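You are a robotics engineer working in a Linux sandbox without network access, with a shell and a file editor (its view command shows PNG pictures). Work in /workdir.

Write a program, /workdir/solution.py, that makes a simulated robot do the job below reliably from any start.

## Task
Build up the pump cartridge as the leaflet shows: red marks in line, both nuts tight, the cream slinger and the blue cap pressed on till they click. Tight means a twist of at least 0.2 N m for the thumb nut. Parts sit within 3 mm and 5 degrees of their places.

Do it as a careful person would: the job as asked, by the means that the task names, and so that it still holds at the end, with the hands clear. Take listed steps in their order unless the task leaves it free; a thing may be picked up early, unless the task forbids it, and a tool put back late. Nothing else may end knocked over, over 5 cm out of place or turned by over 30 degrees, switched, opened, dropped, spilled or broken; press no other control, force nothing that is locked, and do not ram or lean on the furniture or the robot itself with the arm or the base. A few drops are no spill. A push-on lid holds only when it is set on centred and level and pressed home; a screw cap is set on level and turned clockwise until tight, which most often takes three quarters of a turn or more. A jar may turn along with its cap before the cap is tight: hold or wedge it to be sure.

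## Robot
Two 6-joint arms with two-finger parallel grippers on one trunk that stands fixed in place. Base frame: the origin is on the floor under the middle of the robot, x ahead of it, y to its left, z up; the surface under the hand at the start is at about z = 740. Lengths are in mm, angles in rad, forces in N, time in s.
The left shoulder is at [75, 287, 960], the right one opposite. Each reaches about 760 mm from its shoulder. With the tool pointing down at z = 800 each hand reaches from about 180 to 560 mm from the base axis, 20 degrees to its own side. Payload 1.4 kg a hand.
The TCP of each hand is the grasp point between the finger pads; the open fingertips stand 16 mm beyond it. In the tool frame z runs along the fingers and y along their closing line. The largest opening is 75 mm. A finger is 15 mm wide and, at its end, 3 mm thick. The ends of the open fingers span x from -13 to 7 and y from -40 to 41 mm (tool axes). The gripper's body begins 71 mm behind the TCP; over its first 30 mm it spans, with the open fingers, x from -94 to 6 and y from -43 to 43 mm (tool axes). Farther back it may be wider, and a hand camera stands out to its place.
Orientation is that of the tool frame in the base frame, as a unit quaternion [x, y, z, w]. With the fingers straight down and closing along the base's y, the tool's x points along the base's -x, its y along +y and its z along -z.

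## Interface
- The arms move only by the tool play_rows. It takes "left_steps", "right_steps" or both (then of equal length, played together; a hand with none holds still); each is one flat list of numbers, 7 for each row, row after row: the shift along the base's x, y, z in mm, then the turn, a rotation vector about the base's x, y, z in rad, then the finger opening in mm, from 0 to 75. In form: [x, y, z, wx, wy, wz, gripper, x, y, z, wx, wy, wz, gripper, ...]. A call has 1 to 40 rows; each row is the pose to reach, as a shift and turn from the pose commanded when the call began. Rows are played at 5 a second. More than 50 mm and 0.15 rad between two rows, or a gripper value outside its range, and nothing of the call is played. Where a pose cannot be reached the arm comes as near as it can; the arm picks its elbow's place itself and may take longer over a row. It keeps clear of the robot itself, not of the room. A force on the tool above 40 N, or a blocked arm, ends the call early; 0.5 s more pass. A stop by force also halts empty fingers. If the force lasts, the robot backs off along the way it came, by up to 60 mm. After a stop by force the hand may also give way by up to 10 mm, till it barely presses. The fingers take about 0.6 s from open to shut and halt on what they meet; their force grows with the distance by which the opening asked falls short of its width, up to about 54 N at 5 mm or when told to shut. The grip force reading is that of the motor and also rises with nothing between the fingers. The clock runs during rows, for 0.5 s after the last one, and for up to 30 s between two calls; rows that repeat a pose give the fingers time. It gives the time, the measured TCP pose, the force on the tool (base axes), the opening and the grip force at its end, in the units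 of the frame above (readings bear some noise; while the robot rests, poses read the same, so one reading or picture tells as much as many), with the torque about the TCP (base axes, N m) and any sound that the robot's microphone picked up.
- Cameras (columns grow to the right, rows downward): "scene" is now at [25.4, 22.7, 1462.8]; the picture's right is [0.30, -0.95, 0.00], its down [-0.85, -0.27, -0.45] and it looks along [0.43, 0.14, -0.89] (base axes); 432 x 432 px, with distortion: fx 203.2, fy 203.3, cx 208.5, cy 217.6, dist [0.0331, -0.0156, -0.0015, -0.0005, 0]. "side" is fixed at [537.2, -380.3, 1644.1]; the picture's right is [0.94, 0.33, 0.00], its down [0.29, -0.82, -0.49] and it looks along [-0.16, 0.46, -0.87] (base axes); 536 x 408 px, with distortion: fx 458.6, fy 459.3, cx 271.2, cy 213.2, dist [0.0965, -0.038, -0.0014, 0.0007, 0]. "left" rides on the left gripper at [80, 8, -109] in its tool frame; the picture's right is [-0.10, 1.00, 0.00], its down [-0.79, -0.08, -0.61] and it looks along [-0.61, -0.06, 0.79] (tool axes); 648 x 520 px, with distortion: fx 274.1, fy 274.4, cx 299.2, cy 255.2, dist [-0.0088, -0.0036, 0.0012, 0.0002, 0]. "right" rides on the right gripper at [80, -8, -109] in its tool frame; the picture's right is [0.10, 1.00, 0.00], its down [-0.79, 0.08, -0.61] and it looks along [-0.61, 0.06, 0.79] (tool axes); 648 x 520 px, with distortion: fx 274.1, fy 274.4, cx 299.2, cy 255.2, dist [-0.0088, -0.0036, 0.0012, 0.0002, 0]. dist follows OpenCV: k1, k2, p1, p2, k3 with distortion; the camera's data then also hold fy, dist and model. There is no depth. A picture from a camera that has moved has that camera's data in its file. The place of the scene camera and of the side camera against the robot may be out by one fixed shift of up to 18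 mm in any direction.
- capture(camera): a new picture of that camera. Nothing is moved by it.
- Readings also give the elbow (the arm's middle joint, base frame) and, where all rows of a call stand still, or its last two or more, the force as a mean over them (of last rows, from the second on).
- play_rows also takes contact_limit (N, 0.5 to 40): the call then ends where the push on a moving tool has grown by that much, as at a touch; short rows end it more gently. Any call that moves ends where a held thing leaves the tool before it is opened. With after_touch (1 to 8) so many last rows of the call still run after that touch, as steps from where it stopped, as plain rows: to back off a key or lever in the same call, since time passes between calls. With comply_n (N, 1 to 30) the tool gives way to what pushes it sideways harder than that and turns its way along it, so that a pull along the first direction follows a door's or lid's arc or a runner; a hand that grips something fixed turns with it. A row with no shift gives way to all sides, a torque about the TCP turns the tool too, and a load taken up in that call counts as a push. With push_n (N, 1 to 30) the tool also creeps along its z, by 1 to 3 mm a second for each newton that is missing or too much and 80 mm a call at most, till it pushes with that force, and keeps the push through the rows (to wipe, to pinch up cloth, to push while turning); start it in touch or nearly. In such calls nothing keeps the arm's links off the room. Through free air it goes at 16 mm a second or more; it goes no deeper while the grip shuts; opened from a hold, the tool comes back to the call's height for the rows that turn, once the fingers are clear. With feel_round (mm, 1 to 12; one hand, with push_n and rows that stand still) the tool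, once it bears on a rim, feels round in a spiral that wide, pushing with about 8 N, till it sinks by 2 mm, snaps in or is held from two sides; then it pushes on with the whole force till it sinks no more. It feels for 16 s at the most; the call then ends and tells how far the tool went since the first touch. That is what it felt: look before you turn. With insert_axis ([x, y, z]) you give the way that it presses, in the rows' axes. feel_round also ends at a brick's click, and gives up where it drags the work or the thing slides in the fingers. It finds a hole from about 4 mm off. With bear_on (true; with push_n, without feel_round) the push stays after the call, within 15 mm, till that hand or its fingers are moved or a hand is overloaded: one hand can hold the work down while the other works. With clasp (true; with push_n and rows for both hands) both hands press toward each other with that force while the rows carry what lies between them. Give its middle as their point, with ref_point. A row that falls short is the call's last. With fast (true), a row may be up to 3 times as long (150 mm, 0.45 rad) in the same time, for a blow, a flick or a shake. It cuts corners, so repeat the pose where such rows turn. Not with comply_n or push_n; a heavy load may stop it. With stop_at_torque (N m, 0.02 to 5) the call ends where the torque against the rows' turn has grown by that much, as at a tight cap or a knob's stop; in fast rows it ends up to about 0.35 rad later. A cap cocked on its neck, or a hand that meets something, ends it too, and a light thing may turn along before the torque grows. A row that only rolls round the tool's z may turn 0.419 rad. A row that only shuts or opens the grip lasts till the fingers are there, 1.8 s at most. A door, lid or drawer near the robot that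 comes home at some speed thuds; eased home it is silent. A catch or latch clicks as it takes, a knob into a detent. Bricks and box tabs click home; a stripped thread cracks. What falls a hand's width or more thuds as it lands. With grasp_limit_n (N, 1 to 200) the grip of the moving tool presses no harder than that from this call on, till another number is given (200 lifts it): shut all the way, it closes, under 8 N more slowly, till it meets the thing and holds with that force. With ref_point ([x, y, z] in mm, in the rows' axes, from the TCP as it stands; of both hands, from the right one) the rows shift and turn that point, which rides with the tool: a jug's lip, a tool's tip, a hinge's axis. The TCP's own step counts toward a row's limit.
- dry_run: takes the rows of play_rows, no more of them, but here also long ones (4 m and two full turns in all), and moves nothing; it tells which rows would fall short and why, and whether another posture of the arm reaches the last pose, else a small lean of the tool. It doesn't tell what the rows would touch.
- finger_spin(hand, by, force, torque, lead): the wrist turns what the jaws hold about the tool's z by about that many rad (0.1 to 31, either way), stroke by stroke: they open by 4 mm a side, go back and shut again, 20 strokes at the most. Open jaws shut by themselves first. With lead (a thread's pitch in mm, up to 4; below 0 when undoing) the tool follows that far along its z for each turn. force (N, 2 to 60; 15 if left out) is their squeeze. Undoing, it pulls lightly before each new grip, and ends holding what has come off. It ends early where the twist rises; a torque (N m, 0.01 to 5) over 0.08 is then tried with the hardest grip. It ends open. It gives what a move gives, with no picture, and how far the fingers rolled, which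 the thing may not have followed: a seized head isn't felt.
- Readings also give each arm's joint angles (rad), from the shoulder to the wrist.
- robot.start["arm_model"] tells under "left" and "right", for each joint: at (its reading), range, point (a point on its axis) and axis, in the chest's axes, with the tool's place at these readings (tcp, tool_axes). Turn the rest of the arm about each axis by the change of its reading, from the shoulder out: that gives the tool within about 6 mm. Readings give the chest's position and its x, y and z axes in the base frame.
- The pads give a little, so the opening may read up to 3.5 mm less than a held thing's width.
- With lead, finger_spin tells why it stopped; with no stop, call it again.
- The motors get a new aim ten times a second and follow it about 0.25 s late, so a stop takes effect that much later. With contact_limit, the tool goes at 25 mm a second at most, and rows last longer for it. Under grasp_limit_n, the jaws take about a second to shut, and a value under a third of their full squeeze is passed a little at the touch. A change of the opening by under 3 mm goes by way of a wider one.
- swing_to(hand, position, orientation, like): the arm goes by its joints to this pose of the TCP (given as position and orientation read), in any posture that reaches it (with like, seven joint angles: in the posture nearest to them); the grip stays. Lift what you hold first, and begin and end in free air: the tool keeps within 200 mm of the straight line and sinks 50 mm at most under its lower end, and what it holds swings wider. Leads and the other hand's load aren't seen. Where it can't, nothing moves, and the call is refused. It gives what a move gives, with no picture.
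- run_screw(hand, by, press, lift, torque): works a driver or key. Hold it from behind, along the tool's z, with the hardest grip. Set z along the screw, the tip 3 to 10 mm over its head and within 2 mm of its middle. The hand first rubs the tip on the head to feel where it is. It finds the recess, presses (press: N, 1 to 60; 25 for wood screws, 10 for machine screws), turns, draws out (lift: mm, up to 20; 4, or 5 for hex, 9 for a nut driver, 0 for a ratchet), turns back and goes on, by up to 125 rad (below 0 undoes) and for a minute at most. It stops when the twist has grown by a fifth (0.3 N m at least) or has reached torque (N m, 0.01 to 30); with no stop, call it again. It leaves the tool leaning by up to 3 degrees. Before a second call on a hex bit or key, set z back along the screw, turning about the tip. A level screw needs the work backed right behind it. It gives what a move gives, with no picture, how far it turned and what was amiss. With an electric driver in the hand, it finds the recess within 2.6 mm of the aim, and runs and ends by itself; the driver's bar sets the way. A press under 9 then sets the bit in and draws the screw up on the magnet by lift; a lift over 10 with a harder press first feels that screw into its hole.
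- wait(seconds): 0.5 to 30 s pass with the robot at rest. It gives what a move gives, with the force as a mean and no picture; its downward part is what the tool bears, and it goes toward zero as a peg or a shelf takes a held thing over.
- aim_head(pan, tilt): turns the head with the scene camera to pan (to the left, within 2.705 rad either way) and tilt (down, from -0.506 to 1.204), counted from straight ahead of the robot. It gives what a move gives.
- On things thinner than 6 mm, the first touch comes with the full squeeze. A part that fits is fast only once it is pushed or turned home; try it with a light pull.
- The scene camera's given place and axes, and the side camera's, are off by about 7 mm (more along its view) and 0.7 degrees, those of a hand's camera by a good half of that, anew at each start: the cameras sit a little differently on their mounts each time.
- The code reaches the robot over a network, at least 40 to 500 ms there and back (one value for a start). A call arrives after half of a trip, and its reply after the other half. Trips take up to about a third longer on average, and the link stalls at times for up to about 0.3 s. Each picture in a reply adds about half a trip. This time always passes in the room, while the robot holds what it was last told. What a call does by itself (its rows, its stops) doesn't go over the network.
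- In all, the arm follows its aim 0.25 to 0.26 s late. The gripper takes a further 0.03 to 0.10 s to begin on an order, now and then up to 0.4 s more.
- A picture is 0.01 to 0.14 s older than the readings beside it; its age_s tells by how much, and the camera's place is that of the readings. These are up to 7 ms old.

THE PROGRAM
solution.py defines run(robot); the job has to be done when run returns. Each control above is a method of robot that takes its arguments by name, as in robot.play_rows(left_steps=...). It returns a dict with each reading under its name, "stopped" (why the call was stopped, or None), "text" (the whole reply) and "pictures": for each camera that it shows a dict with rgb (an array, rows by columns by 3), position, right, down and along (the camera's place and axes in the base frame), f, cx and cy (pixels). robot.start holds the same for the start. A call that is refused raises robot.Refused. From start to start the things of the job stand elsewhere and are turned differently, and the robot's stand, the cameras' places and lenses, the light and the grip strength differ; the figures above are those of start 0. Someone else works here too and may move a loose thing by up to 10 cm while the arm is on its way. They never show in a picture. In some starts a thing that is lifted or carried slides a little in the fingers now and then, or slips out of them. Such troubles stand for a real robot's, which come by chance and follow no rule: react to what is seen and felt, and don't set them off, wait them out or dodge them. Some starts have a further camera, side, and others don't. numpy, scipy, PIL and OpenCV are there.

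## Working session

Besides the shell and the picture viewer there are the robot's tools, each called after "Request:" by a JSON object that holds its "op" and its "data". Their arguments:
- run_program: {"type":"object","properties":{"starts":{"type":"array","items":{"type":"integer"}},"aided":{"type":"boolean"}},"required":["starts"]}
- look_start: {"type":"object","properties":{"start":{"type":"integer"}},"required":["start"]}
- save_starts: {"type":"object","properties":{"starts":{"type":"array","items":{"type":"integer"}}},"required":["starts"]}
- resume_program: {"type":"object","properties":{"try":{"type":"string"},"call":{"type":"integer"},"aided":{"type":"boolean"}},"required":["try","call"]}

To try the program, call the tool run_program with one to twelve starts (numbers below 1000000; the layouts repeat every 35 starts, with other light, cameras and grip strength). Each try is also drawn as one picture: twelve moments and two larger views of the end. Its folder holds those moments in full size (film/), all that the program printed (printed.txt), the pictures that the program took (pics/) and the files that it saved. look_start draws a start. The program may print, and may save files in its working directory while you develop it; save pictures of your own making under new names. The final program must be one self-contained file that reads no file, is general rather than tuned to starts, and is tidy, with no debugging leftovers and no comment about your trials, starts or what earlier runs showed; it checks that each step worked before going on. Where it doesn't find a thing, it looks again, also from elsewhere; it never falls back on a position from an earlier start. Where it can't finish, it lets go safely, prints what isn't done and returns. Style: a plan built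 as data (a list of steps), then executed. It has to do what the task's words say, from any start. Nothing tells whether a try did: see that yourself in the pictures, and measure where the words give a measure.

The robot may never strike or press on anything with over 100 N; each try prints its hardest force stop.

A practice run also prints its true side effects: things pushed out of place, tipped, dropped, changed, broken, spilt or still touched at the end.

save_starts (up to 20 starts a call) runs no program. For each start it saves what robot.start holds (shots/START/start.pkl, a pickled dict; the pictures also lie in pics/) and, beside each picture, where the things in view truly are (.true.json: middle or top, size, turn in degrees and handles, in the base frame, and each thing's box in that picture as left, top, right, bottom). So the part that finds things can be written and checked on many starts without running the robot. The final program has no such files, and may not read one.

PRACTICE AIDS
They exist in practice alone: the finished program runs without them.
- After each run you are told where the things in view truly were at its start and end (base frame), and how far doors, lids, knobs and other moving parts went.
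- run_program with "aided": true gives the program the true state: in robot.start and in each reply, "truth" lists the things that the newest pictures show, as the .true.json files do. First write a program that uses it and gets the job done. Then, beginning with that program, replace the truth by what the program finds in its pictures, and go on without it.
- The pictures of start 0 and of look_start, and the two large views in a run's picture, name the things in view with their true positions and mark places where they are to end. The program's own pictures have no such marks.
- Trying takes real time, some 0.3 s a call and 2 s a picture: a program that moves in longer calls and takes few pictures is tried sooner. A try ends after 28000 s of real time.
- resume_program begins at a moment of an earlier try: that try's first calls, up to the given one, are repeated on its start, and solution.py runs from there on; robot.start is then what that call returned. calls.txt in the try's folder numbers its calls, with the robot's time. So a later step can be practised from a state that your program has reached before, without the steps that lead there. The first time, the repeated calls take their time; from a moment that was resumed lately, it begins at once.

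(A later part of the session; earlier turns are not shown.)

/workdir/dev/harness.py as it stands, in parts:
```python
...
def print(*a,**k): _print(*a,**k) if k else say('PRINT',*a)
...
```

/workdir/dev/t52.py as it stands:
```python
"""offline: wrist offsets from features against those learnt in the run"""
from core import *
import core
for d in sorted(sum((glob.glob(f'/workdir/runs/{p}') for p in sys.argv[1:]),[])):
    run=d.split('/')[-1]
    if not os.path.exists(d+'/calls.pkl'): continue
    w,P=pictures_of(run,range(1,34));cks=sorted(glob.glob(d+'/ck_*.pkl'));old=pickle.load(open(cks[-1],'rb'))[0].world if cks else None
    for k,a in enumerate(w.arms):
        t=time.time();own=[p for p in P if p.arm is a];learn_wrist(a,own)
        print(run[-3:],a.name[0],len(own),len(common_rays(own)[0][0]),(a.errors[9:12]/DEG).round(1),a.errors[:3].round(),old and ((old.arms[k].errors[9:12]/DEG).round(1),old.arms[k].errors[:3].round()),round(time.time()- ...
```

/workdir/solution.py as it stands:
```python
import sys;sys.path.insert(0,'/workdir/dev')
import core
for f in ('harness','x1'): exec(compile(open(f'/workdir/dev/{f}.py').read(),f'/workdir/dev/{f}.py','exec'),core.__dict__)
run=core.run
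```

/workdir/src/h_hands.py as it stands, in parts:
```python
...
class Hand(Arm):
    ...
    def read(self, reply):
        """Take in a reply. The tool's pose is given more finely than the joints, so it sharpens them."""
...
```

```bash
cd /workdir; cat src/j_survey.py src/k_handle.py
```

```text
# ---------------------------------------------------------------- taking stock of the bench

# Where the cameras go for a view of the whole bench: x, y, z, and the tool's yaw and pitch in degrees.
OUTLOOKS = {"left": [(260, 200, 1000, -60, 5), (230, 60, 1020, -25, -5), (330, 20, 1010, -15, 15),
                     (400, 150, 1010, -10, 15), (420, 330, 1010, 0, 15), (390, 480, 1010, 10, 15),
                     (335, 590, 1010, 32, 14), (230, 500, 1030, 10, -5), (220, 290, 1030, 0, -10)],
            "right": [(220, -290, 1030, 0, -10), (420, -290, 1010, 0, 15), (400, -150, 1010, 10, 15),
                      (330, -20, 1010, 15, 15), (230, -60, 1020, 25, -5), (260, -200, 1000, 60, 5)]}
LOOSE_PARTS = [PLATES, ROTORS, [NUT, NUT, BUSH], [SLINGER], [CAP], [VALVE], [SHORT_VANE] * 2,
               [LONG_VANE] * 2, [WASHER] * 2, [PIN] * 2]


def sweep(world):
    """Pictures of the whole bench from both hands."""
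    pictures = []
    for arm in world.arms:
        world.other(arm).withdraw()
        for x, y, z, yaw, pitch in OUTLOOKS[arm.name] * (arm.held is None):
            T = flat(x, y, z, yaw * DEG) @ turn(Y, -pitch * DEG) @ DOWN @ pose(-arm.chain.mount[:3, 3])
            arm.travel(arm.chain.inverse(T), 2)
            pictures.append(arm.look())
            sight_fixtures(world, pictures[-1], np.array([x + 120, y, TABLE]))
    world.right.withdraw()
    return pictures


def replay(world, pictures):
    """Go through earlier pictures, with the model's arms put where they were for each."""
    now = [(arm.q, arm.opening) for arm in world.arms]
    for picture in pictures:
        for arm, posture in zip(world.arms, picture.postures):
            arm.moved(*posture)
        picture.arm.slacken(0)
        world.place(picture, picture.arm)
        yield picture
    for arm, posture in zip(world.arms, now):
        arm.moved(*posture)


def common_rays(pictures):
    """Features that two of the pictures show: the numbers of these two, and the ray in each camera's frame."""
    sift, pairs, rays = cv2.SIFT_create(500, contrastThreshold=0.015), [], []
    found = [sift.detectAndCompute(p.rgb, 1 - widened(p.cover(p.grippers), 15)) for p in pictures]
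    for (a, (points, marks)), (b, (others, other_marks)) in combinations(enumerate(found), 2):
        if min(len(points), len(others)) > 1 and pictures[a].distance(pictures[b].T[:3, 3]) < 230:
            matches = [best for best, next_best in cv2.BFMatcher().knnMatch(marks, other_marks, 2)
                       if best.distance < 0.7 * next_best.distance]
            pairs += [(a, b)] * len(matches)
            rays += [(pictures[a].ray(points[m.queryIdx].pt), pictures[b].ray(others[m.trainIdx].pt)) for m in matches]
    return np.reshape(pairs, (-1, 2)).astype(int).T, np.reshape(rays, (-1, 2, 3, 1)).swapaxes(0, 1)


def learn_wrist(arm, pictures):
    """Learn how the camera sits from the fingertips, then the wrist's offsets from making common rays meet."""
    world, wrist = arm.world, np.r_[arm.columns][arm.WRIST]
    for picture in replay(world, pictures[:3]):
        world.sight(picture, arm, arm, Fingertips(arm.opening))
    pairs, rays = common_rays(pictures)
    q = np.array([arm.q + arm.error(arm.q) for _ in replay(world, pictures)])

    def misses(offsets):
        cameras = (arm.chain.forward(q + np.r_[0, 0, 0, offsets]) @ arm.camera.local)[pairs]
        one, other = (cameras[..., :3, :3] @ rays)[..., 0]
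        across = unit(np.cross(cameras[1, :, :3, 3] - cameras[0, :, :3, 3], one))
        return np.r_[(across * other).sum(1), 0.02 * offsets]

    offsets = np.zeros(3)
    for scale in (0.05, 0.02, 0.008):
        offsets = least_squares(misses, offsets, loss="cauchy", f_scale=scale).x
    world.measure(np.eye(len(world.P))[wrist], offsets, np.full(3, (0.7 + 30 / (len(pairs[0]) + 1)) * DEG))


def find_fixture(world, kind, pictures, area):
    """The pictures don't agree yet, so the stand is sought in single ones."""
    best = Finding()
    known = [thing.body for thing in world.things if thing.kind.colour is not WOOD]
    for spot in islice(spots(kind, pictures, known, area), 4):
        singles = [[view.picture] for view in best_views(pictures, spot[:3, 3], 100, [], 3)]
        for some in singles if kind is STAND else [pictures]:
            best = max(best, identify([kind], spot, some, world.bodies(), 15))
            if best.merit > (0.62 if kind is STAND else 0.4):
                return best
    return best


def by_nearness(world, point):
    """The arms that hold nothing, the one nearer to the point first."""
    return sorted((arm for arm in world.arms if not arm.held), key=lambda arm: norm(arm.chain.points[0] - point))


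def follow_tray(world, picture, tray):
    """See whether a tray has been pushed a little, and with it all that lies on it."""
    for thing in world.things:
        if thing.parent is None and thing.kind not in FIXTURES and floor_under([thing.centre], [tray.body]) > TABLE:
            thing.attach(tray)
    doubt = world.P.copy()
    tray.loosen(scatter((12, 12, 0), (0, 0, 5)))
    if world.sight(picture, picture.arm, tray, tray.shape).quality < 0.45:
        world.P = doubt


def sight_fixtures(world, picture, point):
    for thing in world.things:
        if thing.kind in (STAND, PARTS_TRAY, PLATE_TRAY) and norm(thing.centre - point) < thing.shape.radius + 70:
            fit = world.sight(picture, picture.arm, thing, thing.shape)
            if thing.kind is not STAND and fit.seen > 400 and fit.quality < 0.2:
                follow_tray(world, picture, thing)


def close_looks(world, point, diameter, elevations=(75, 40, 40)):
    """Pictures of a place from near by and from several sides."""
    pictures = []
    for arm in by_nearness(world, point):
        world.other(arm).make_room(point)
        for elevation in elevations[len(pictures):]:
            picture = arm.look_at(ring(point, diameter + 15), elevation, floor=TABLE + 75,
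                                  taken=[taken.T[:3, 3] for taken in pictures])
            if picture:
                sight_fixtures(world, picture, point)
                pictures.append(picture)
        if len(pictures) == len(elevations):
            break
    return pictures


def work_area(world):
    """The cells of the grid that lie on the bench, in an arm's reach and not under the leaflet."""
    leaflet, = world.all(LEAFLET)
    x, y, _ = np.moveaxis(apply(inv(leaflet.T), GRID), -1, 0)
    beside = (x < -leaflet.kind.size[0] / 2 - 10) | (np.abs(y) > leaflet.kind.size[1] / 2 + 15)
    return world.bench & beside & np.any([within(arm.chain.points[0], 770) for arm in world.arms], axis=0)


def find_loose(world, kinds, pictures, area=True, least=0.18):
    """Add those of some kinds of one colour that the world model lacks and the pictures show."""
    missing = list(kinds)
    for thing in world.things:
        if thing.kind in missing:
            missing.remove(thing.kind)
    known = [thing.body for thing in world.things if thing.kind.colour is not WOOD]
    doubtful = []

    def accept(finding):
        gap, centre = gap_below(finding.kind.shape, finding.T, world.bodies()), apply(finding.T, finding.kind.shape.centre)
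        if finding.kind in missing and gap > -4 and all(norm(twin.centre - centre) > 9 for twin in world.all(finding.kind)):
            missing.remove(finding.kind)
            world.add(finding.kind, raised(finding.T, -min(gap, 3)), scatter(3, 3)).proof = finding.proof

    for spot in islice(spots(kinds[0], pictures, known, work_area(world) & area), len(missing) + 3 if missing else 0):
        point, sought = spot[:3, 3], list(dict.fromkeys(missing))
        if any(thing.shape.hull.distance(apply(inv(thing.T), [point])) < 3 for thing in world.things if thing.kind in kinds):
            continue
        finding = identify(sought, spot, pictures, world.bodies())
        if finding.merit < 0.45 or tilt_of(finding.T) > 0.1:
            close = close_looks(world, point, kinds[0].size[0])
            for spot in islice(spots(kinds[0], close, known, work_area(world) & within(point, 50)), 1 if close else 0):
                closer = identify(sought, spot, close, world.bodies(), 8)
                finding = closer if closer.merit > min(finding.merit, 0.6) - 0.2 else finding
        if finding.merit > 0.35:
            accept(finding)
        elif finding.merit > least:
            doubtful.append(finding)
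        if not missing:
            return
    for finding in sorted(doubtful, reverse=True):
        accept(finding)


def find_fixtures(world, pictures):
    world.start_afresh()
    for arm in world.arms:
        learn_wrist(arm, [picture for picture in pictures if picture.arm is arm])
    for kind in FIXTURES:
        area = bench_outline(list(replay(world, pictures)))
        for thing in world.things:
            area &= norm(GRID - thing.centre, axis=2) > 150
        finding = find_fixture(world, kind, pictures, area)
        if finding.merit < 0.25:
            raise Trouble(f"the {kind.name} is not to be seen")
        thing = world.add(kind, flat(*finding.T[:2, 3], TABLE, yaw_of(finding.T)), scatter((10, 10, 0.1), (0.02, 0.02, 2)))
        for picture in replay(world, sorted(pictures, key=lambda picture: picture.distance(thing.centre))):
            world.sight(picture, picture.arm, thing, thing.shape, 0.45 if kind is STAND else 0.3)
    stand, pictures = world.stand, list(replay(world, pictures))
    either_way = [(STAND, T) for T in stand.T @ turn(Z, angles(2))]
    if recognise(either_way, scatter(1, 0.5), pictures, []).T[:3, 0] @ stand.T[:3, 0] < 0:
        stand.reframe(turn(Z, np.pi))
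    world.bench = bench_outline(pictures)
    outline = GRID[world.bench > 0][:, :2].astype(np.float32)
    square = turn(Z, wrap(cv2.minAreaRect(outline)[2] * DEG, np.pi / 2))
    world.wall = square @ pose((0, (outline @ square[:2, 1]).min() + 5, 0))


def find_nested(world, kind, pictures):
    """Add the parts of a kind that stand in the parts tray's holders, looking closely where the pictures don't do."""
    def recognised(pictures):
        return recognise([(kind, tray.T @ nest)], scatter((1.5, 1.5, 0.5), 1), pictures, world.bodies(), False)

    tray, = world.all(PARTS_TRAY)
    for nest in NESTS.get(kind, ()):
        point = apply(tray.T @ nest, kind.shape.centre)
        if len(world.all(kind)) < 2 and all(norm(thing.centre - point) > 20 for thing in world.all(kind)):
            finding = recognised(pictures)
            if finding.merit < 0.25:
                finding = recognised(close_looks(world, point, 20, (45, 45)))
            if finding.merit > 0.25:
                world.add(kind, finding.T, scatter(2, 2))


def find_parts(world, pictures):
    for kind in NESTS:
        find_nested(world, kind, pictures)
    for kinds in LOOSE_PARTS:
        find_loose(world, kinds, pictures)


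def within(point, radius):
    return norm(GRID[..., :2] - point[:2], axis=2) < radius


def seek_stand(world):
    """Find the stand again after it has moved a little."""
    stand = world.stand
    pictures = close_looks(world, stand.T[:3, 3], 240, (70, 50))
    for spot in islice(spots(STAND, pictures, [], within(stand.centre, 140)), 1 if pictures else 0):
        finding = identify([STAND], spot, pictures, [], 10)
        if finding.merit > 0.3:
            yaw = yaw_of(stand.T) + wrap(yaw_of(finding.T) - yaw_of(stand.T), np.pi)
            stand.reset(flat(*finding.T[:2, 3], TABLE, yaw), scatter((3, 3, 0.1), (0.02, 0.02, 1.5)))
            world.sight(pictures[-1], pictures[-1].arm, stand, stand.shape)


def seek(world, kind, point):
    """Look for a part round the place where it was last, in ever wider circles."""
    kinds, = [kinds for kinds in LOOSE_PARTS if kind in kinds]
    point, count = np.r_[point[:2], TABLE + 15], len(world.all(kind))
    find_nested(world, kind, [])
    for diameter in kind.size[0] + np.array([60, 220]):
        pictures = len(world.all(kind)) == count and close_looks(world, point, diameter, (75, 50, 50))
        if pictures:
            find_loose(world, kinds, pictures, within(point, diameter / 2 + 20), 0.3)


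# ---------------------------------------------------------------- taking, passing on and putting down

def held_grip(arm):
    """The grip that the arm has on what it holds."""
    return Grips(inv(arm.held.local)[None], *np.array([[arm.width], [arm.width], [0.0 if arm.firm else np.inf]]))


def sighted(world, picture, thing):
    least = 0.18 if thing.kind.colour is BROWN else 0.38 if thing.kind in PLATES else 0.28
    return picture is not None and world.sight(picture, picture.arm, thing, thing.shape, least).quality >= least


def tell_way_round(world, thing):
    """Look at a part's sign till it is plain which way round the part lies."""
    (_, face, flip), eyes = SIGNS[thing.kind], []
    for elevation, arm in product((45, 30), by_nearness(world, thing.centre)):
        if abs(thing.proof) < 20:
            world.other(arm).make_room(thing.centre)
            picture = arm.look_at(ring(thing.centre, 60), elevation, taken=eyes, along=thing.T[:3, :3] @ face)
            if sighted(world, picture, thing):
                eyes.append(picture.T[:3, 3])
                thing.proof += way_round(thing.kind, thing.T, [picture], world.bodies(thing))
    if thing.proof < 0:
        thing.reframe(flip)
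        thing.proof *= -1


def may_have_slid(thing, shift, angle):
    """Allow for a held thing having slid along the pads and swung between them."""
    thing.loosen(scatter((shift, 0.15, shift), (0.7, angle, 0.7), inv(thing.local) @ pose(PAD)))


def sight_held(arm, picture):
    """Find the held thing in the fingers, where it may have slid a little, or more if the picture says so."""
    world, thing = arm.world, arm.held
    may_have_slid(thing, 1.2, 4)
    plain, doubt = world.sight(picture, picture.arm, thing, thing.shape, np.inf).quality, world.P.copy()
    may_have_slid(thing, 4, 12)
    if world.sight(picture, picture.arm, thing, thing.shape, np.inf).quality < plain + 0.12:
        world.P = doubt
    return sighted(world, picture, thing)


def reach_for(arm, thing, grip):
    """Bring the open fingers round a thing, looking at it twice on the way."""
    world = arm.world

    def tool(back):
        return thing.T @ grip.G @ pose(-back * Z)

    arm.settle(arm.way_to(arm.inverse(tool(STANDOFF)), grip.opening), grip.opening)
    standing = not thing.in_hand and abs(thing.T[2, 2]) > 0.995
    if not thing.in_hand:
        thing.loosen(scatter(2.5, 3, pose(thing.shape.centre)))
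    if standing and thing.kind not in (STAND, *NESTS):
        foot = apply(thing.T, thing.shape.corners)[:, 2].min()
        world.rest(thing, thing.T[2, 3] - foot + (TABLE if foot < TABLE + 7.5 else TABLE + 15))
    for back in (18, 0):
        picture = arm.look()
        sight_fixtures(world, picture, thing.centre)
        if thing.in_hand:
            world.sight(picture, arm, thing.parent, Fingertips(thing.parent.opening))
        if not sighted(world, picture, thing) and back:
            if not thing.in_hand:
                world.lose(thing)
            raise Trouble(f"the {thing.kind.name} is not where it was")
        arm.settle(arm.straight(tool(back + 16), tool(back), pace=12))


def close_on(arm, thing, grip):
    """Shut the fingers, make sure that the thing is between them, and reckon where it now sits."""
    def shortfall():
        return norm((thing.T @ grip.G - arm.T)[:3, 3])

    if shortfall() > 2.5:
        arm.shake([arm.goal])
    before = inv(arm.T) @ thing.T
    if shortfall() < 8:
        arm.play([arm.goal] * 6, 0)
    width = arm.opening
    if not max(grip.width - 4, 1.2) < width < (grip.width + 2.5 if grip.width else grip.opening - 1.5):
        arm.grip(grip.opening)
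        if not thing.in_hand:
            arm.world.lose(thing)
        raise Trouble(f"the fingers, {width} mm apart, missed the {thing.kind.name}")
    off = untwist(pose(-PAD) @ before @ grip.G @ pose(PAD)) * (1, 0, 1, 0, 1, 0)
    arm.held, arm.width, arm.firm = thing, grip.width or width + 1, grip.width > 0
    thing.reset(pose(PAD) @ twist(off) @ pose(-PAD) @ inv(grip.G), scatter(0.15, 0.5) if arm.firm else scatter(3, 8), arm)
    may_have_slid(thing, 0.7, 2)


def pick(arm, thing, grip):
    arm.world.other(arm).make_room(thing.centre)
    reach_for(arm, thing, grip)
    tool = arm.T
    try:
        close_on(arm, thing, grip)
        arm.line(raised(arm.forward(arm.goal), 30), pace=8)
    except Trouble:
        arm.world.misses.append(tool)
        raise
    if not arm.firm:
        sight_held(arm, arm.look())


def let_go(arm, opening, parent=None):
    """Take the strain out of the arm and open the fingers."""
    thing, arm.held = arm.held, None
    thing.attach(parent)
    arm.push = np.zeros(6)
    arm.play([arm.q] * 2)
    arm.grip(opening)


def pass_on(giver, plan):
    """Hand the held thing to the other arm."""
    world, thing = giver.world, giver.held
    taker = world.other(giver)
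    giver.settle(giver.way_to(plan.q))
    sight_held(giver, giver.look())
    reach_for(taker, thing, plan.grip)
    close_on(taker, thing, plan.grip)
    giver.held = None
    giver.grip(giver.width + 8)
    giver.line(giver.forward(giver.goal) @ pose(-STANDOFF * Z), pace=12)
    taker.line(taker.forward(taker.goal) @ pose(-STANDOFF / 2 * Z))


def on_bench(world, points):
    cells = np.round((points[..., :2] - GRID[0, 0, :2]) / CELL).astype(int).clip(0, np.array(GRID.shape[:2]) - 1)
    return world.bench[cells[..., 0], cells[..., 1]].all(-1)


def reach_of(arm, points):
    return norm((points - arm.chain.points[0])[..., :2], axis=-1)


def resting_places(arm, taker, keep_free=()):
    """Poses of the tool that put the held thing on a free place in the taker's reach: upright, or else as it hangs."""
    world, thing = arm.world, arm.held
    shape, grip, (tray,) = thing.shape, held_grip(arm), world.all(PLATE_TRAY)
    places = RANDOM.uniform((180, -450, TABLE), (600, 620, TABLE), (5000, 3))
    on_tray = np.all(np.abs(apply(inv(tray.T), places)[:, :2]) < tray.kind.size[:2] / 2 - shape.radius - 8, axis=1)
    on_tray &= norm(places - apply(tray.T, TRAY_SLOT), axis=1) > 25
    gap = np.min([other.hull.distance(apply(inv(T), places + (8 + 15 * on_tray[:, None]) * Z))
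                  + 99 * on_tray * (other is tray.shape) for other, T in [*world.obstacles(), *keep_free]], 0) - shape.radius
    places[:, 2] += 15 * on_tray
    worth = np.minimum(gap, 45) - sum(np.maximum(np.abs(reach_of(hand, places) - 340) - 80, 0) / 3 for hand in (arm, taker))
    worth[~on_bench(world, ring(places[:, None], 2 * shape.radius + 40)) | (gap < 3)] = -np.inf
    chosen = []
    while len(chosen) < 25 and np.isfinite(worth).any():
        chosen.append(pose(places[worth.argmax()]))
        worth[norm(places - chosen[-1][:3, 3], axis=1) < 40] = -np.inf
    for attitude in (pose(), pose(R=thing.T[:3, :3]), DOWN @ pose(R=thing.local[:3, :3]))[::2 if arm.firm else 1]:
        lying = attitude @ pose(-shape.centre)
        lying = raised(lying, -apply(lying, shape.corners)[:, 2].min())
        ways = Grips(turn(Z, angles(24)) @ lying @ grip.G, *np.repeat([grip.width, grip.width, [0]], 24, axis=1))
        for place in chosen:
            yield from place @ RANDOM.permutation(placing(arm, ways, thing, place, 0, 60).best(24).G)[:4]


def set_down(arm, tool):
    """Put the held thing down. If it is not upright it may roll over, so it has to be looked for."""
    thing = arm.held
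    arm.settle(arm.way_to(arm.inverse(raised(tool, 60))))
    arm.settle(arm.straight(raised(tool, 6)))
    arm.line(raised(tool, -4), pace=3)
    let_go(arm, arm.width + 14)
    arm.back_off()
    if tilt_of(thing.T) > 0.15 or not arm.firm:
        arm.world.lose(thing)


def plan_slide(world):
    """The shift that brings the stand into easy reach of the arms, and the parts that lie in its way."""
    stand, shifts = world.stand, np.array(list(product(range(-260, 1, 10), range(-150, 151, 10), [0])))
    nearer, farther = np.sort([reach_of(arm, stand.T[:3, 3] + shifts) for arm in world.arms], axis=0)
    cost = np.maximum(nearer - 425, 0) / 15 + np.maximum(farther - 480, 0) / 120 + norm(shifts, axis=1) / 250
    cost += np.maximum(330 - stand.T[0, 3] - shifts[:, 0], 0) / 15
    touched = {}
    for thing in world.things[1:]:
        points, ways = apply(inv(stand.T) @ thing.T, thing.shape.cloud)[:, :2], (shifts @ stand.T[:3, :2])[:, None]
        gaps = np.array([(np.abs(points - share * ways) - STAND.size[:2] / 2).max(2).min(1) for share in np.arange(9) / 8])
        touched[thing] = gaps.min(0) < np.minimum(gaps[0] - 0.5, 22)
        cost[touched[thing]] += np.inf if thing.kind in FIXTURES else 1.5
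    return shifts[cost.argmin()], [thing for thing in touched if touched[thing][cost.argmin()]]


def cheapest(options):
    """Of some entries that begin with a set of grips: the best grip of all, with the rest of its entry."""
    options = [(grips.best()[0], *rest) for grips, *rest in options if len(grips.best())]
    if not options:
        raise Trouble("no hand can get at it")
    return min(options, key=lambda option: option[0].cost)


def slide_stand(world, shift):
    """Slide the stand by its block or, a short way at a time as it may swing round, by a stud."""
    stand = world.stand
    options = [(picking(arm, stand, stand.T), arm) for arm in world.arms]
    for grips, arm in options:
        grips.cost += picking(arm, stand, shifted(stand.T, shift)).cost
    grip, arm = cheapest(options)
    if grip.width < 10:
        shift = unit(shift) * min(norm(shift), 70)
    reach_for(arm, stand, grip)
    close_on(arm, stand, grip)
    try:
        arm.push = np.r_[12 * unit(shift), 0, 0, 0]
        arm.line(shifted(arm.forward(arm.goal), shift), pace=7)
    finally:
        let_go(arm, grip.opening)
        stand.reset(flat(*stand.T[:2, 3], TABLE, yaw_of(stand.T)), scatter((4, 4, 0.1), (0.02, 0.02, 4)))
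        world.lose(stand)
    arm.line(arm.T @ pose(-STANDOFF * Z), pace=12)


def draw_nearer(arm, plate):
    """Draw a plate that no grip would hold to a free place nearer by, with the shut fingertips in its bore."""
    world, grips, ways = arm.world, fingertip_poses(plate.kind), []
    grips = placing(arm, grips, plate, plate.T, -5, 30)
    for shift in 130 * turn(Z, angles(48))[:, :3, 0]:
        points = apply(shifted(plate.T, np.outer(np.linspace(0, 1, 6), shift) + Z), plate.shape.cloud)
        gaps = np.min([shape.distance(apply(inv(T), points), 25).min(1) for shape, T in world.obstacles(plate)], 0)
        if gaps.min() > min(gaps[0], 4) - 0.5 and on_bench(world, ring(plate.centre + shift, 140)):
            ways.append((placing(arm, grips, plate, shifted(plate.T, shift), -5, 30), shift))
            ways[-1][0].cost += reach_of(arm, plate.centre + shift) / 10 - gaps[-1] / 10
    grip, shift = cheapest(ways)
    reach_for(arm, plate, grip)
    T = raised(arm.forward(arm.goal), -7)
    plate.reset(shifted(plate.T, shift), scatter(3, 3))
    world.lose(plate)
    arm.shake(arm.straight(T, pace=5))
    arm.line(shifted(T, shift), pace=8)
    arm.back_off()
```

```bash
cd /workdir; cat src/m_job.py src/z_run.py
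```

```text
# ---------------------------------------------------------------- the job

@dataclass(eq=False)
class Step:
    """One part to be fitted: its seat on another part, and the heights over the seat at which it meets a rim."""

    kind: Kind
    on: Kind
    seat: np.ndarray
    rims: tuple
    drop: float = 0.0  # the height from which it is left to slide home, or is pressed or screwed home
    aside: float = 0.0  # how far the first rim's middle lies off the seat's, along y
    finish: str = ""


PLAN = [
    *[Step(PIN, STAND, flat(x, y, 22), (12,), drop=3) for x, y in PIN_HOLES],
    Step(THICK_RING, STAND, flat(0, 0, 34), (74, 14)),
    Step(TALL_ROTOR, STAND, flat(0, 0, 23.5), (22, 10.5), aside=1.5),
    *[Step(LONG_VANE, TALL_ROTOR, flat(x, 0, 10.5), (21.5,), drop=15) for x in (16, -16)],
    Step(MIDDLE_PLATE, STAND, flat(0, 0, 56), (52,)),
    Step(THIN_RING, STAND, flat(0, 0, 66), (42,)),
    Step(SHORT_ROTOR, TALL_ROTOR, flat(0, 0, 42.5), (16, 9.5), aside=1.5),
    *[Step(SHORT_VANE, SHORT_ROTOR, flat(x, 0, 0), (15.5,), drop=10) for x in (16, -16)],
    Step(COVER, STAND, flat(0, 0, 82), (26,)),
    *[Step(WASHER, STAND, flat(x, 0, 94), (14,), drop=6) for x in STUDS],
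    *[Step(NUT, STAND, flat(x, 0, 98), (10,), drop=3, finish="screw") for x in STUDS],
    Step(BUSH, COVER, flat(0, 0, 3), (25, 9)),
    Step(SLINGER, BUSH, flat(0, 0, 18), (7,), finish="click"),
    Step(CAP, COVER, flat(0, -PORT, 3), (9,), finish="click"),
    Step(VALVE, COVER, flat(0, PORT, 3), (9,), drop=2),
]
AROUND = np.array(list(product(np.arange(-3.6, 3.7, 0.3), np.arange(-3.6, 3.7, 0.3), [0])))
ATTEMPTS = 7
EASY_REACH = 460
TIGHT = 0.3  # N m: the twist asked for, and some more for the joints' friction


class Fitter:
    """Works through the plan."""

    def __init__(self, robot):
        self.world, self.wishes, self.placed = World(robot), {}, {}
        for arm in self.world.arms:
            arm.read(robot.start)
            arm.stay()

    # ------------------------------------------------ getting ready

    def survey(self, _):
        pictures = sweep(self.world)
        if self.world.bench is None:
            find_fixtures(self.world, pictures)
        find_parts(self.world, pictures)

    def bring_stand_near(self, _):
        """Slide the stand into reach where it is too far off, first putting aside the parts that are in its way."""
        world = self.world
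        for _ in range(12):
            self.seek_lost()
            if not world.holder and min(reach_of(arm, world.stand.centre) for arm in world.arms) < EASY_REACH:
                return
            shift, parts = plan_slide(world)
            if parts and not world.holder:
                grip, arm, part = cheapest((picking(arm, part, part.T), arm, part) for arm in world.arms for part in parts)
                pick(arm, part, grip)
            if world.holder:
                way = [(STAND_SWEEP, shifted(world.stand.T, share * shift)) for share in np.linspace(0, 1, 5)]
                self.put_aside(world.holder, way)
            elif norm(shift) > 15:
                slide_stand(world, shift)
            else:
                return

    # ------------------------------------------------ fetching a part

    def seat(self, step):
        return self.world.all(step.on)[0].T @ step.seat

    def placing(self, arm, grips, part, step, least=0.0):
        seat = self.seat(step)
        return placing(arm, grips, part, seat, step.drop, CLEAR_HEIGHT - seat[2, 3], least=least)

    def wanted(self, arm, part, step):
        """All grips of a part, at what it costs this arm to fit the part from them."""
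        if arm not in self.wishes:
            grips = self.wishes[arm] = self.placing(arm, grips_of(part.kind), part, step)
            grips.cost = on_any_side(grips, part.kind)
        return self.wishes[arm]

    def choose_grip(self, part, T, step):
        """The cost, the arm and the grip to take a part from T with, so that this arm or the other one can fit it."""
        picks = {arm: picking(arm, part, T) for arm in self.world.arms}
        options = [(np.inf, None, None)]
        for arm, grips in picks.items():
            if len(grips.best()):
                total = grips.cost + self.wanted(arm, part, step).cost
                options.append((total.min(), arm, grips[total.argmin()]))
        for (some, gain), (arm, grips) in product([(np.s_[:24:3], 2.5), (np.s_[1::3], 10)], picks.items()):
            ways = len(grips) // len(part.kind.symmetries)
            for grip in grips[grips.cost.reshape(-1, ways).argmin(0) * ways + np.arange(ways)].best(90)[some]:
                if min(option[0] for option in options) > grip.cost + gain:
                    cost = meeting(arm, grip, self.wanted(self.world.other(arm), part, step)).cost
                    options.append((grip.cost + 2 + min(cost, 20), arm, grip))
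        return min(options, key=lambda option: option[0])

    def take(self, step):
        """Pick up the part for a step that is the easiest to fit."""
        world = self.world
        self.seek_lost()
        if all(part.fitted for part in world.all(step.kind)):
            find_parts(world, sweep(world))
        parts = [part for part in world.all(step.kind) if not part.fitted]
        if not parts:
            raise Trouble(f"no {step.kind.name} is to be seen")
        if step.kind in SIGNS:
            tell_way_round(world, parts[0])
        _, arm, grip, part = min(((*self.choose_grip(part, part.T, step), part) for part in parts),
                                 key=lambda option: option[0])
        if arm is None:
            arm = by_nearness(world, part.centre)[0]
            grips = improvised(arm, part).best()
            if part.kind in PLATES and grips.cost.min(initial=np.inf) > 5:
                with suppress(Trouble):
                    draw_nearer(arm, part)
            if part in world.things and not len(grips):
                world.lose(part)
            if part not in world.things:
                raise Trouble(f"the {part.kind.name} cannot be gripped where it lay")
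            grip = grips[0]
        pick(arm, part, grip)

    def put_aside(self, arm, keep_free=(), step=None):
        """Set the held part down, for a step so that it is easy to take up and fit from there."""
        part = arm.held
        taker = min(self.world.arms, key=lambda hand: self.wanted(hand, part, step).cost.min()) if step else arm
        tools = list(islice(resting_places(arm, taker, keep_free), 16 if step else 1))
        if not tools:
            raise Trouble(f"there is no place to put the {part.kind.name} down")
        if step:
            tools = sorted(tools[::4 if part.kind.alike == ROUND and tilt_of(tools[0] @ part.local) < 0.1 else 1],
                           key=lambda tool: round(2 * min(self.choose_grip(part, tool @ part.local, step)[0], 99)))
        set_down(arm, tools[0])

    def fetch(self, step):
        """Get a part for the step into a hand that can fit it. Gives that arm and its grip."""
        world, passed = self.world, False
        for _ in range(6):
            if not world.holder:
                self.take(step)
            arm, part = world.holder, world.holder.held
            ways = self.placing(arm, held_grip(arm).turned(part.kind), part, step, -1).best()
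            cost, plan = ways.cost.min(initial=np.inf), Meeting(np.inf)
            if cost > 2.5 and not passed and arm.firm:
                plan = meeting(arm, held_grip(arm)[0], self.wanted(world.other(arm), part, step), 10000)
            passed = plan.cost + 2 < cost
            if passed:
                pass_on(arm, plan)
            elif len(ways):
                return arm, ways[0]
            else:
                self.put_aside(arm, step=step)
        raise Trouble(f"no grip was found from which the {step.kind.name} can be fitted")

    # ------------------------------------------------ fitting it

    def stack(self, step):
        """What to look at to learn where a step's seat is."""
        top = [part for part in self.placed.values() if part.kind in PLATES][-1:]
        return list(dict.fromkeys([self.world.stand, *top, *self.world.all(step.on)]))

    def line_up(self, arm, step, grip):
        """Hold the part just over its first rim and look from two sides. Gives the tool's pose for each height."""
        world, part, other = self.world, arm.held, self.world.other(arm)
        part.reframe(inv(grip.G @ part.local))

        def tool(height):
            return raised(self.seat(step), height) @ inv(part.local)

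        other.make_room(world.stand.centre)
        arm.travel(arm.inverse(tool(CLEAR_HEIGHT - self.seat(step)[2, 3])))
        world.stand.loosen(scatter((1, 1, 0), (0, 0, 1)))
        picture = arm.look()
        if not any([sighted(world, picture, thing) for thing in self.stack(step)[:2]]):
            world.lose(world.stand)
            raise Trouble("the stand is not where it was")
        sight_held(arm, picture)
        arm.settle(arm.straight(tool(step.rims[0] + 7)))
        points = np.r_[ring(part.T[:3, 3], min(part.kind.size[0], 80)), ring(part.centre, 4)]
        side = other.look_at(points, 30, taken=[arm.camera.T[:3, 3]], shun=[arm.inverse(tool(step.drop))])
        may_have_slid(part, 0.5, 1.5)
        for picture in (side, arm.look()):
            for thing in (*self.stack(step), part):
                sighted(world, picture, thing)
        return tool

    def offset(self, part, step):
        """Where a part is, counted from its seat."""
        return part.T[:3, 3] - self.seat(step)[:3, 3]

    def tap(self, arm, step, tool, rim, aim, miss):
        """Set the part on a rim and push it on lightly. Gives where it landed and where it got to.

        The landing is made by the shoulder alone: the other joints stick, so it is known where the part comes down.
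        """
        shoulder = np.eye(6)[1]
        q = arm.inverse(shifted(tool(rim), aim - miss))
        dip = shoulder / -arm.chain.jacobian(q)[2, 1]
        arm.play([*arm.straight(shifted(tool(rim + 4), aim), pace=8), *(q - 3.5 * dip + SHAKE),
                  *(q + shoulder * FRICTION + np.outer((0, 1.5, 2.5), dip))])
        landed = self.offset(arm.held, step)
        deeper = shifted(tool(max(rim - 6, step.drop)), landed * (1, 1, 0) - miss) @ arm.held.local
        wiggle = (0, 0.04, 0.04, -0.04, -0.04, 0) if miss.any() and step.kind.alike < ROUND else (0,)
        arm.shake(arm.inverse(deeper @ turn(Z, wiggle) @ inv(arm.held.local)))
        return landed, self.offset(arm.held, step)

    def start_thread(self, arm):
        """Turn the held nut a little while bearing on it, till it stays on its stud against a light pull."""
        nut, G = arm.held.T, inv(arm.held.local)
        turns = np.linspace(0, 0.5, 5)
        for _ in range(3):
            forth, back = (arm.inverse(raised(nut, -2) @ turn(Z, way * turns) @ G) for way in (-1, 1))
            forth, back = (q[np.minimum.accumulate(arm.room(q)) > 0] for q in (forth, back))
            arm.push = np.r_[-3 * Z, 0, 0, 0]
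            arm.shake([arm.q, *back, *back[::-1], *forth])
            T, arm.push = arm.T, np.zeros(6)
            arm.shake(arm.straight(raised(T, 9), pace=5))
            caught = arm.T[2, 3] - T[2, 3] < 4.5
            arm.shake([arm.inverse(T)])
            if caught:
                return
        raise Trouble("the thumb nut's thread does not catch")

    def feel_in(self, arm, step, tool, rim, middle):
        """Tap the part on a rim, each time where the way in is likeliest, till it goes in. Gives where it did."""
        odds, miss = (1 + (AROUND ** 2).sum(1) / 2) ** -2.5, np.zeros(3)
        caught = np.exp(-cdist(AROUND, AROUND, "sqeuclidean"))
        for _ in range(10):
            aim = middle + AROUND[(caught @ odds).argmax()]
            landed, there = self.tap(arm, step, tool, rim, aim, miss)
            if there[2] < rim - (1.6 if step.finish == "screw" else 2.7):
                return there * (1, 1, 0)
            miss += 0.5 * (landed - aim) * (1, 1, 0)
            for tried, share in ((landed, 0.85), (there, 0.5)):
                odds = odds * (1 - share * np.exp(-((middle + AROUND - tried)[:, :2] ** 2).sum(1) / 0.7))
        raise Trouble(f"the {step.kind.name} does not go in")

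    def lower(self, arm, step, tool):
        middle = step.aside * self.world.stand.T[:3, 1]
        for rim in step.rims:
            middle = (self.feel_in(arm, step, tool, rim, middle) - middle) / 2
        if step.finish:
            return
        for further in (0, 3, 6):
            if self.offset(arm.held, step)[2] > step.drop + 1 + further / 4:
                arm.shake(arm.straight(shifted(tool((step.drop or -2) - further), middle), pace=6))
        if self.offset(arm.held, step)[2] > step.drop + 3:
            raise Trouble(f"the {step.kind.name} does not go home")

    def bear_down(self, arm, forces):
        """Push straight down, harder and harder till there is a click, then ease off."""
        T, clicks = arm.T, self.world.clicks
        for force in forces:
            if self.world.clicks <= clicks:
                arm.push = np.r_[-force * Z, 0, 0, 0]
                arm.shake([arm.inverse(raised(T, arm.T[2, 3] - T[2, 3]))])
        arm.push = np.outer(np.linspace(0.9, 0.1, 10), arm.push)
        arm.play([arm.goal] * 10)
        arm.push = np.zeros(6)

    def rise(self, arm):
        """Draw the empty hand straight up off the stack."""
        T = arm.T
        arm.goal, arm.push = arm.q, np.zeros(6)
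        ends = raised(T, np.linspace(max(CLEAR_HEIGHT + 15 - T[2, 3], 30), 10, 6))
        arm.line(ends[np.argmax(arm.room(arm.inverse(ends)) > 0)], pace=10)

    def release(self, arm, step):
        """Let go of the part, opening as wide as there is room."""
        world, part = self.world, arm.held
        height = self.offset(part, step)[2] if step.finish == "screw" else 0
        openings = np.minimum(arm.width + np.array([5, 9, 14]), WIDEST)
        gaps = [hand_gap(raised(arm.T, np.array([0, 10, 25])), wide, wide, world.obstacles(), 2.5).min() for wide in openings]
        let_go(arm, openings[np.argmax(gaps + openings / 20)], world.stand)
        part.reset(inv(world.stand.T) @ raised(self.seat(step), height), scatter((0.6, 0.6, 0.3), (0.3, 0.3, 1.5)), world.stand)
        part.fitted, self.placed[step] = True, part
        self.rise(arm)

    def place(self, step):
        arm, grip = self.fetch(step)
        tool, clicks = self.line_up(arm, step, grip), self.world.clicks
        try:
            self.lower(arm, step, tool)
            if step.finish == "screw":
                self.start_thread(arm)
            if step.finish == "click" and self.world.clicks == clicks:
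                self.bear_down(arm, (6, 11, 16, 22))
        except Trouble:
            if self.world.clicks <= clicks:
                raise
        self.release(arm, step)

    # ------------------------------------------------ finishing and checking

    def press(self, part, height, forces):
        """Push a part that stands so high over its seat home with the shut fingertips."""
        world = self.world
        grip, arm = cheapest((placing(arm, fingertip_poses(part.kind), part, part.T, 4, height + 35), arm)
                             for arm in world.arms)
        world.other(arm).make_room(part.centre)
        arm.settle(arm.way_to(arm.inverse(raised(part.T @ grip.G, height + 35))), 0)
        sighted(world, arm.look(), world.stand)
        arm.settle(arm.straight(raised(part.T @ grip.G, height + 6)))
        arm.shake(arm.straight(raised(part.T @ grip.G, -1), pace=4))
        self.bear_down(arm, forces)
        self.rise(arm)

    def is_tight(self, arm):
        """Whether the nut between the fingers bears the twist that it has to."""
        arm.goal, T = arm.q, arm.T
        for _ in range(4):
            arm.push[5] -= TIGHT + 0.08 - min(arm.torque[2], TIGHT) if arm.push[5] or arm.torque[2] < 0 else TIGHT
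            arm.grip(0)
            if arm.torque[2] > TIGHT:
                return True
            if abs(yaw_of(arm.T @ inv(T))) > 0.05:
                break
        arm.push = np.zeros(6)
        return False

    def tighten(self, nut, seat):
        """Run a nut down stroke by stroke, quickly at first, till it is tight."""
        world, opening, caught = self.world, 38, nut.T[2, 3] - seat[2, 3]
        (_, grip, angle), arm = max(((stroke(arm, nut), arm) for arm in world.arms), key=lambda option: option[0][0])
        if grip is None:
            raise Trouble("no hand can turn the nut")

        def arc(step):
            return arm.inverse(nut.T @ turn(Z, -np.linspace(0, angle, int(angle / step) + 2)) @ grip.G)

        world.other(arm).withdraw()
        arm.settle(arm.way_to(arm.inverse(raised(nut.T @ grip.G, 30)), opening), opening)
        picture = arm.look()
        nut.loosen(scatter((0, 0, 1), 0))
        for thing in (world.stand, *world.all(COVER), nut):
            sighted(world, picture, thing)
        arm.settle(arm.straight(nut.T @ grip.G, pace=12))
        quick, tight = True, False
        for count in range(int((caught + 4) * 2 * np.pi / angle)):
            quick &= count * angle < 30 and nut.T[2, 3] > seat[2, 3] + 1.5
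            rows = arc(0.3 if quick else 0.13)
            try:
                arm.play([rows[0], rows[0], *rows], 0, **({"fast": True} if quick else {"stop_at_torque": 0.2}))
                stiff = arm.torque[2] > 0.2
            except Stopped as stop:
                stiff = True
                if "torque" not in str(stop) and "held thing" not in str(stop):
                    arm.grip(opening)
                    raise
            between_fingers = 20 < arm.opening < 28
            quick, tight = quick and not stiff, stiff and between_fingers and self.is_tight(arm)
            nut.local = raised(nut.local, -np.clip(nut.T[2, 3] - seat[2, 3], 0, angle / 2 / np.pi))
            if tight or not between_fingers:
                break
            back = arc(0.3)[norm(arc(0.3) - arm.goal, axis=1).argmin()::-1]
            arm.play([back[0], back[0], *back], opening, fast=True)
            if stiff or count % 4 == 1:
                arm.settle(back[-1:])
        arm.grip(opening)
        self.rise(arm)
        if not tight:
            raise Trouble("the thumb nut does not come tight")
        nut.local = inv(world.stand.T) @ seat

    def inspect(self, step, pictures):
        """How clearly the pictures show the step's part at its seat, and how high over it."""
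        part, seat = self.placed[step], self.seat(step)
        guesses = [(part.kind, T) for T in raised(seat, np.arange(0, step.drop + 7, 3))]
        prior = scatter(1, min(60 / part.shape.radius, 5), pose(part.shape.centre))
        finding = recognise(guesses, prior, pictures, self.world.bodies(part), False)
        return finding.merit, finding.T[2, 3] - seat[2, 3] if finding.kind else 0

    def has_strayed(self, part):
        """Whether a part that isn't to be seen at its seat is found somewhere else."""
        world = self.world
        world.lose(part)
        known = list(world.things)
        self.seek_lost()
        if any(norm(thing.centre - part.centre) > 7 for thing in world.all(part.kind) if thing not in known):
            return True
        world.things = [*known, part]
        return False

    def check(self, step):
        """Look whether the part sits home, and push it there if it has stuck on the way."""
        world, part, pictures = self.world, self.placed[step], []
        for arm in world.arms:
            if norm(arm.T[:3, 3] - part.centre) < 350:
                pictures.append(arm.look())
                for thing in self.stack(step):
                    sighted(world, pictures[-1], thing)
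        merit, height = self.inspect(step, pictures)
        if merit < 0.35:
            merit, height = self.inspect(step, close_looks(world, part.centre, part.kind.size[0], (50, 50)))
        if merit < 0.33 and not step.finish and self.has_strayed(part):
            del self.placed[step]
            raise Trouble(f"the {part.kind.name} has not stayed in its place")
        if merit > 0.35 and height > (6 if part.kind is WASHER else 4) and step.drop and not step.finish:
            self.press(part, height, (2, 4))

    def make_fast(self):
        """Press on the parts that click in, till a click has been heard for each."""
        parts = [part for step, part in self.placed.items() if step.finish == "click"]
        for part in reversed(parts):
            if self.world.clicks < len(parts):
                self.press(part, 3, (8, 16, 24))
        if self.world.clicks < len(parts):
            raise Trouble(f"the {parts[-1].kind.name} does not click")

    def carry_out(self, step, attempt):
        """Do a step, or what is left of it. Every other attempt begins with a new grip."""
        world, self.wishes = self.world, {}
        if world.holder and attempt % 2 == 0:
            part = world.holder.held
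            self.put_aside(world.holder, step=step if part.kind is step.kind else None)
            if part in world.things:
                world.lose(part)
        if step not in self.placed:
            self.place(step)
        part = self.placed[step]
        if step.finish == "screw":
            self.tighten(part, self.seat(step))
        self.make_fast()
        self.check(step)

    # ------------------------------------------------ troubles

    def seek_lost(self):
        world = self.world
        while world.lost:
            kind, point = world.lost.pop()
            if kind is STAND:
                seek_stand(world)
            else:
                seek(world, kind, point)

    def recover(self):
        """Get the hands clear, feel whether a held part is still there, and look for whatever is lost."""
        world = self.world
        for arm in world.arms:
            if arm.held:
                arm.goal, arm.push = arm.q, np.zeros(6)
                arm.grip(0)
                if arm.opening < 1.2:
                    world.lose(arm.held)
                    arm.held = None
        for arm in sorted(world.arms, key=lambda arm: arm.held is not None):
            arm.back_off()
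        for arm in (*world.arms, world.left):
            if not arm.held:
                with suppress(Trouble):
                    arm.withdraw()
        self.seek_lost()

    def persist(self, action, *arguments):
        """Try an action again and again, putting things right in between."""
        for attempt in range(ATTEMPTS):
            try:
                if attempt:
                    self.recover()
                return action(*arguments, attempt)
            except Trouble as trouble:
                if attempt == ATTEMPTS - 1:
                    raise
                print(f"trying again: {trouble}")

    def leave(self, _):
        """Put down what is still held and take both hands away."""
        if self.world.holder:
            self.put_aside(self.world.holder)
        for arm in self.world.arms:
            arm.back_off()
            arm.withdraw()


def run(robot):
    fitter, left_to_do = Fitter(robot), list(PLAN)
    try:
        fitter.persist(fitter.survey)
        with suppress(Trouble):
            fitter.persist(fitter.bring_stand_near)
        while left_to_do:
            fitter.persist(fitter.carry_out, left_to_do[0])
            left_to_do.pop(0)
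        print("The cartridge is built up.")
    except (Trouble, robot.Refused) as trouble:
        print(f"Stopped: {trouble}. Not done: " + ", ".join(step.kind.name for step in left_to_do))
    with suppress(Trouble, robot.Refused):
        fitter.persist(fitter.leave)
```

```bash
cd /workdir/dev; (timeout 500 python mock.py 31 20 > /tmp/m1.txt 2>&1 &) ; timeout 500 python t52.py '030*143' 2>&1 | tail -8; timeout 300 python mock.py 6 > /tmp/m2.txt 2>&1; cut -c1-170 /tmp/m1.txt | tail -40; cut -c1-170 /tmp/m2.txt | tail -22
```

```text
143 l 9 422 [ 3.9 -0.7  1.9] [14.  3. -2.] (array([ 2.9, -1. ,  1.7]), array([4., 1., 3.])) 1.5
143 r 6 275 [-1.3 -0.6 -0.1] [-7. -1.  1.] (array([-2. , -0.4,  0.1]), array([-8., -5.,  4.])) 1.0

## 6 6 [496. 224. 795.] [496. 224. 795.] |1 l6 |2 l6 |3 l60 |4 l14 |5 l4 |6 l4 |7 l60 |8 l32 |9 l12 |10 l4 |11 r4 pass_on l4 |12 l60 set_down l60 |13 l18 |14 l18 |15 l24 
```

```bash
cd /workdir/dev; cat mock.py; cat /tmp/m1.txt | cut -c1-900; cat /tmp/m2.txt | cut -c1-900
```

```text
"""dev: a perfect robot without pictures, to shake out errors in the logic"""
import core,os,sys
os.makedirs('/tmp/mock',exist_ok=True);os.chdir('/tmp/mock')
exec('''
class R:
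    Refused=KeyError
def play(s,postures,opening=None,**o):
    postures=np.array(postures)
    if np.isnan(postures).any(): raise Trouble("nan")
    s.aim(postures);CNT[0]+=1;CNT[1]+=len(postures)*.2+.8
    if opening is not None: s.asked=opening
    s.q=s.goal=postures[-1];s.opening=max(s.asked,W[0] if s.asked==0 else 0) if not s.held else s.width
    p=np.atleast_2d(s.push)[-1];s.torque=-1.1*p[3:]+(0,0,.3*('stop_at_torque' in o));s.world.clicks+=p[2]<-23
Hand.play=play;W=[0];CNT=[0,0]
class Pic: pass
def look(s):
    p=Pic();p.arm=s;p.T=s.camera.T;return p
Hand.look=look
World.sight=lambda s,p,a,f,sh,least=0:Fit(f.T,0,60,100)
_c=close_on
def close_on(a,t,g): W[0]=g.width or g.opening-10;_c(a,t,g);W[0]=24;print(a.name[0]+str(round(g.width)),end=' ')
World.lose=lambda s,t:t.kind is STAND or print('LOSE',end=' ')
Fitter.inspect=lambda *a:(.5,0);_st=Fitter.start_thread
def st_(s,a):
    try: _st(s,a)
    except Trouble as e:
        if 'catch' not in str(e): raise
Fitter.start_thread=st_;way_round=lambda *a:30
_w=Hand.way_to
def way_to(s,q,o=None):
    try: return _w(s,q,o)
    except Trouble:
        o=s.world.other(s);print([(s.forward(x)[:3,3].round(),x,arm_gap(s,x,40).round(),mutual_gap(s,x,o,o.q).round(),body_gap(hand_balls(s,x,40),s.world.obstacles()).round()) for x in (s.goal,q)]);raise
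Hand.way_to=way_to
def tr(n):
    g=globals()[n]
    def f(*a): print(n,end=' ');return g(*a)
    globals()[n]=f
for n in ('pass_on','set_down','slide_stand','improvised','draw_nearer'): tr(n)
_la=Hand.look_at
def look_at(s,pts,*a,**k):
    p=_la(s,pts,*a,**k)
    if p is None or norm(p.T[:3,3]-pts[0])>320: print('NOVIEW' if p is None else 'far',end=' ')
    return p
Hand.look_at=look_at
ATTEMPTS=1
for r in sys.argv[1:]:
    w=layout(int(r));f=Fitter.__new__(Fitter);f.world=w;f.placed={};w.lost=[];w.clicks=0;CNT[:]=0,0;t0=time.time()
    for a in w.arms: a.q=a.goal=rest_posture(a);a.opening=30;a.stay();a.width=0
    print('\\n##',r,int(r)%35,w.stand.centre.round(),end=' ')
    try: f.persist(f.bring_stand_near)
    except Trouble as e: print('GAVE UP',e,end=' ')
    print(w.stand.centre.round(),end=' ')
    for k,st in enumerate(PLAN):
        if all(t.fitted for t in w.all(st.kind)): t=w.add(st.kind,f.seat(st),scatter(1,1));t.fitted=True;continue
        print(f'|{k+1}',end=' ')
        try: f.persist(f.carry_out,st)
        except Trouble as e:
            print('GAVE UP',e,end=' ')
            if st not in f.placed: t=w.holder.held if w.holder else [t for t in w.all(st.kind) if not t.fitted][0];t.reset(f.seat(st),scatter(1,1));t.fitted=True
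            for a in w.arms: a.held=None;a.q=a.goal=rest_posture(a)
    f.persist(f.leave);print(np.round(CNT),round(time.time()-t0),flush=True)
''',core.__dict__)

## 31 31 [606. 229. 795.] l60 set_down slide_stand l60 [436. 229. 795.] |1 l6 |2 l6 |3 l60 |4 l14 |5 l4 |6 l4 |7 improvised draw_nearer l0 set_down LOSE l60 |8 l32 |9 l12 |10 l4 |11 l4 |12 l60 |13 l18 |14 r18 |15 l24 |16 l24 |17 r24 |18 r24 |19 r14 |20 l14 [ 399. 1394.] 65

## 20 20 [404. 194. 795.] [404. 194. 795.] |1 l6 |2 l6 far |3 l60 |4 l14 |5 l4 |6 l4 |7 l60 |8 l60 |9 l12 |10 r4 |12 l60 |13 l18 |14 l18 |15 l24 |16 r24 |17 l24 |18 r24 |19 l14 |20 l14 [ 353. 1237.] 47

## 6 6 [496. 224. 795.] [496. 224. 795.] |1 l6 |2 l6 |3 l60 |4 l14 |5 l4 |6 l4 |7 l60 |8 l32 |9 l12 |10 l4 |11 r4 pass_on l4 |12 l60 set_down l60 |13 l18 |14 l18 |15 l24 |16 l24 |17 r24 |18 l24 |19 r14 |20 improvised r0 set_down LOSE l14 [ 398. 1407.] 55
```

```bash
cd /workdir; cat > dev/build.py <<'E'
"""dev: joins the src modules into one file"""
import glob,sys
head=open('/workdir/src/0_head.txt').read()
open(sys.argv[1] if len(sys.argv)>1 else '/workdir/solution.py','w').write(head+''.join(open(f).read() for f in sorted(glob.glob('/workdir/src/[a-z]_*.py'))))
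E
cp solution.py dev/stub.py
cat > src/0_head.txt <<'E'
"""Builds up the pump cartridge.

The hands' cameras take stock of the bench, and models of the parts are fitted to their pictures. Each fit also teaches
a Kalman filter the errors of the arms. PLAN lists the parts in the leaflet's order; for each step the part is fetched
(passed from hand to hand or set down and taken again if need be), lined up over its seat, felt in, screwed tight or
pressed till it clicks, and checked. Lengths are in mm, angles in rad, poses are 4 x 4 matrices in the base frame.
"""

E
python dev/build.py /tmp/sol.py; python -c "
import sys;sys.path.insert(0,'/tmp');import sol;print(len(sol.PLAN))"; rm -f STOP; cp -r src /tmp/src_33; df -h /workdir | tail -1; du -sh runs
```

```text
20
/dev/vda        252G  6.5G   75G   8% /
4.4G	runs
```

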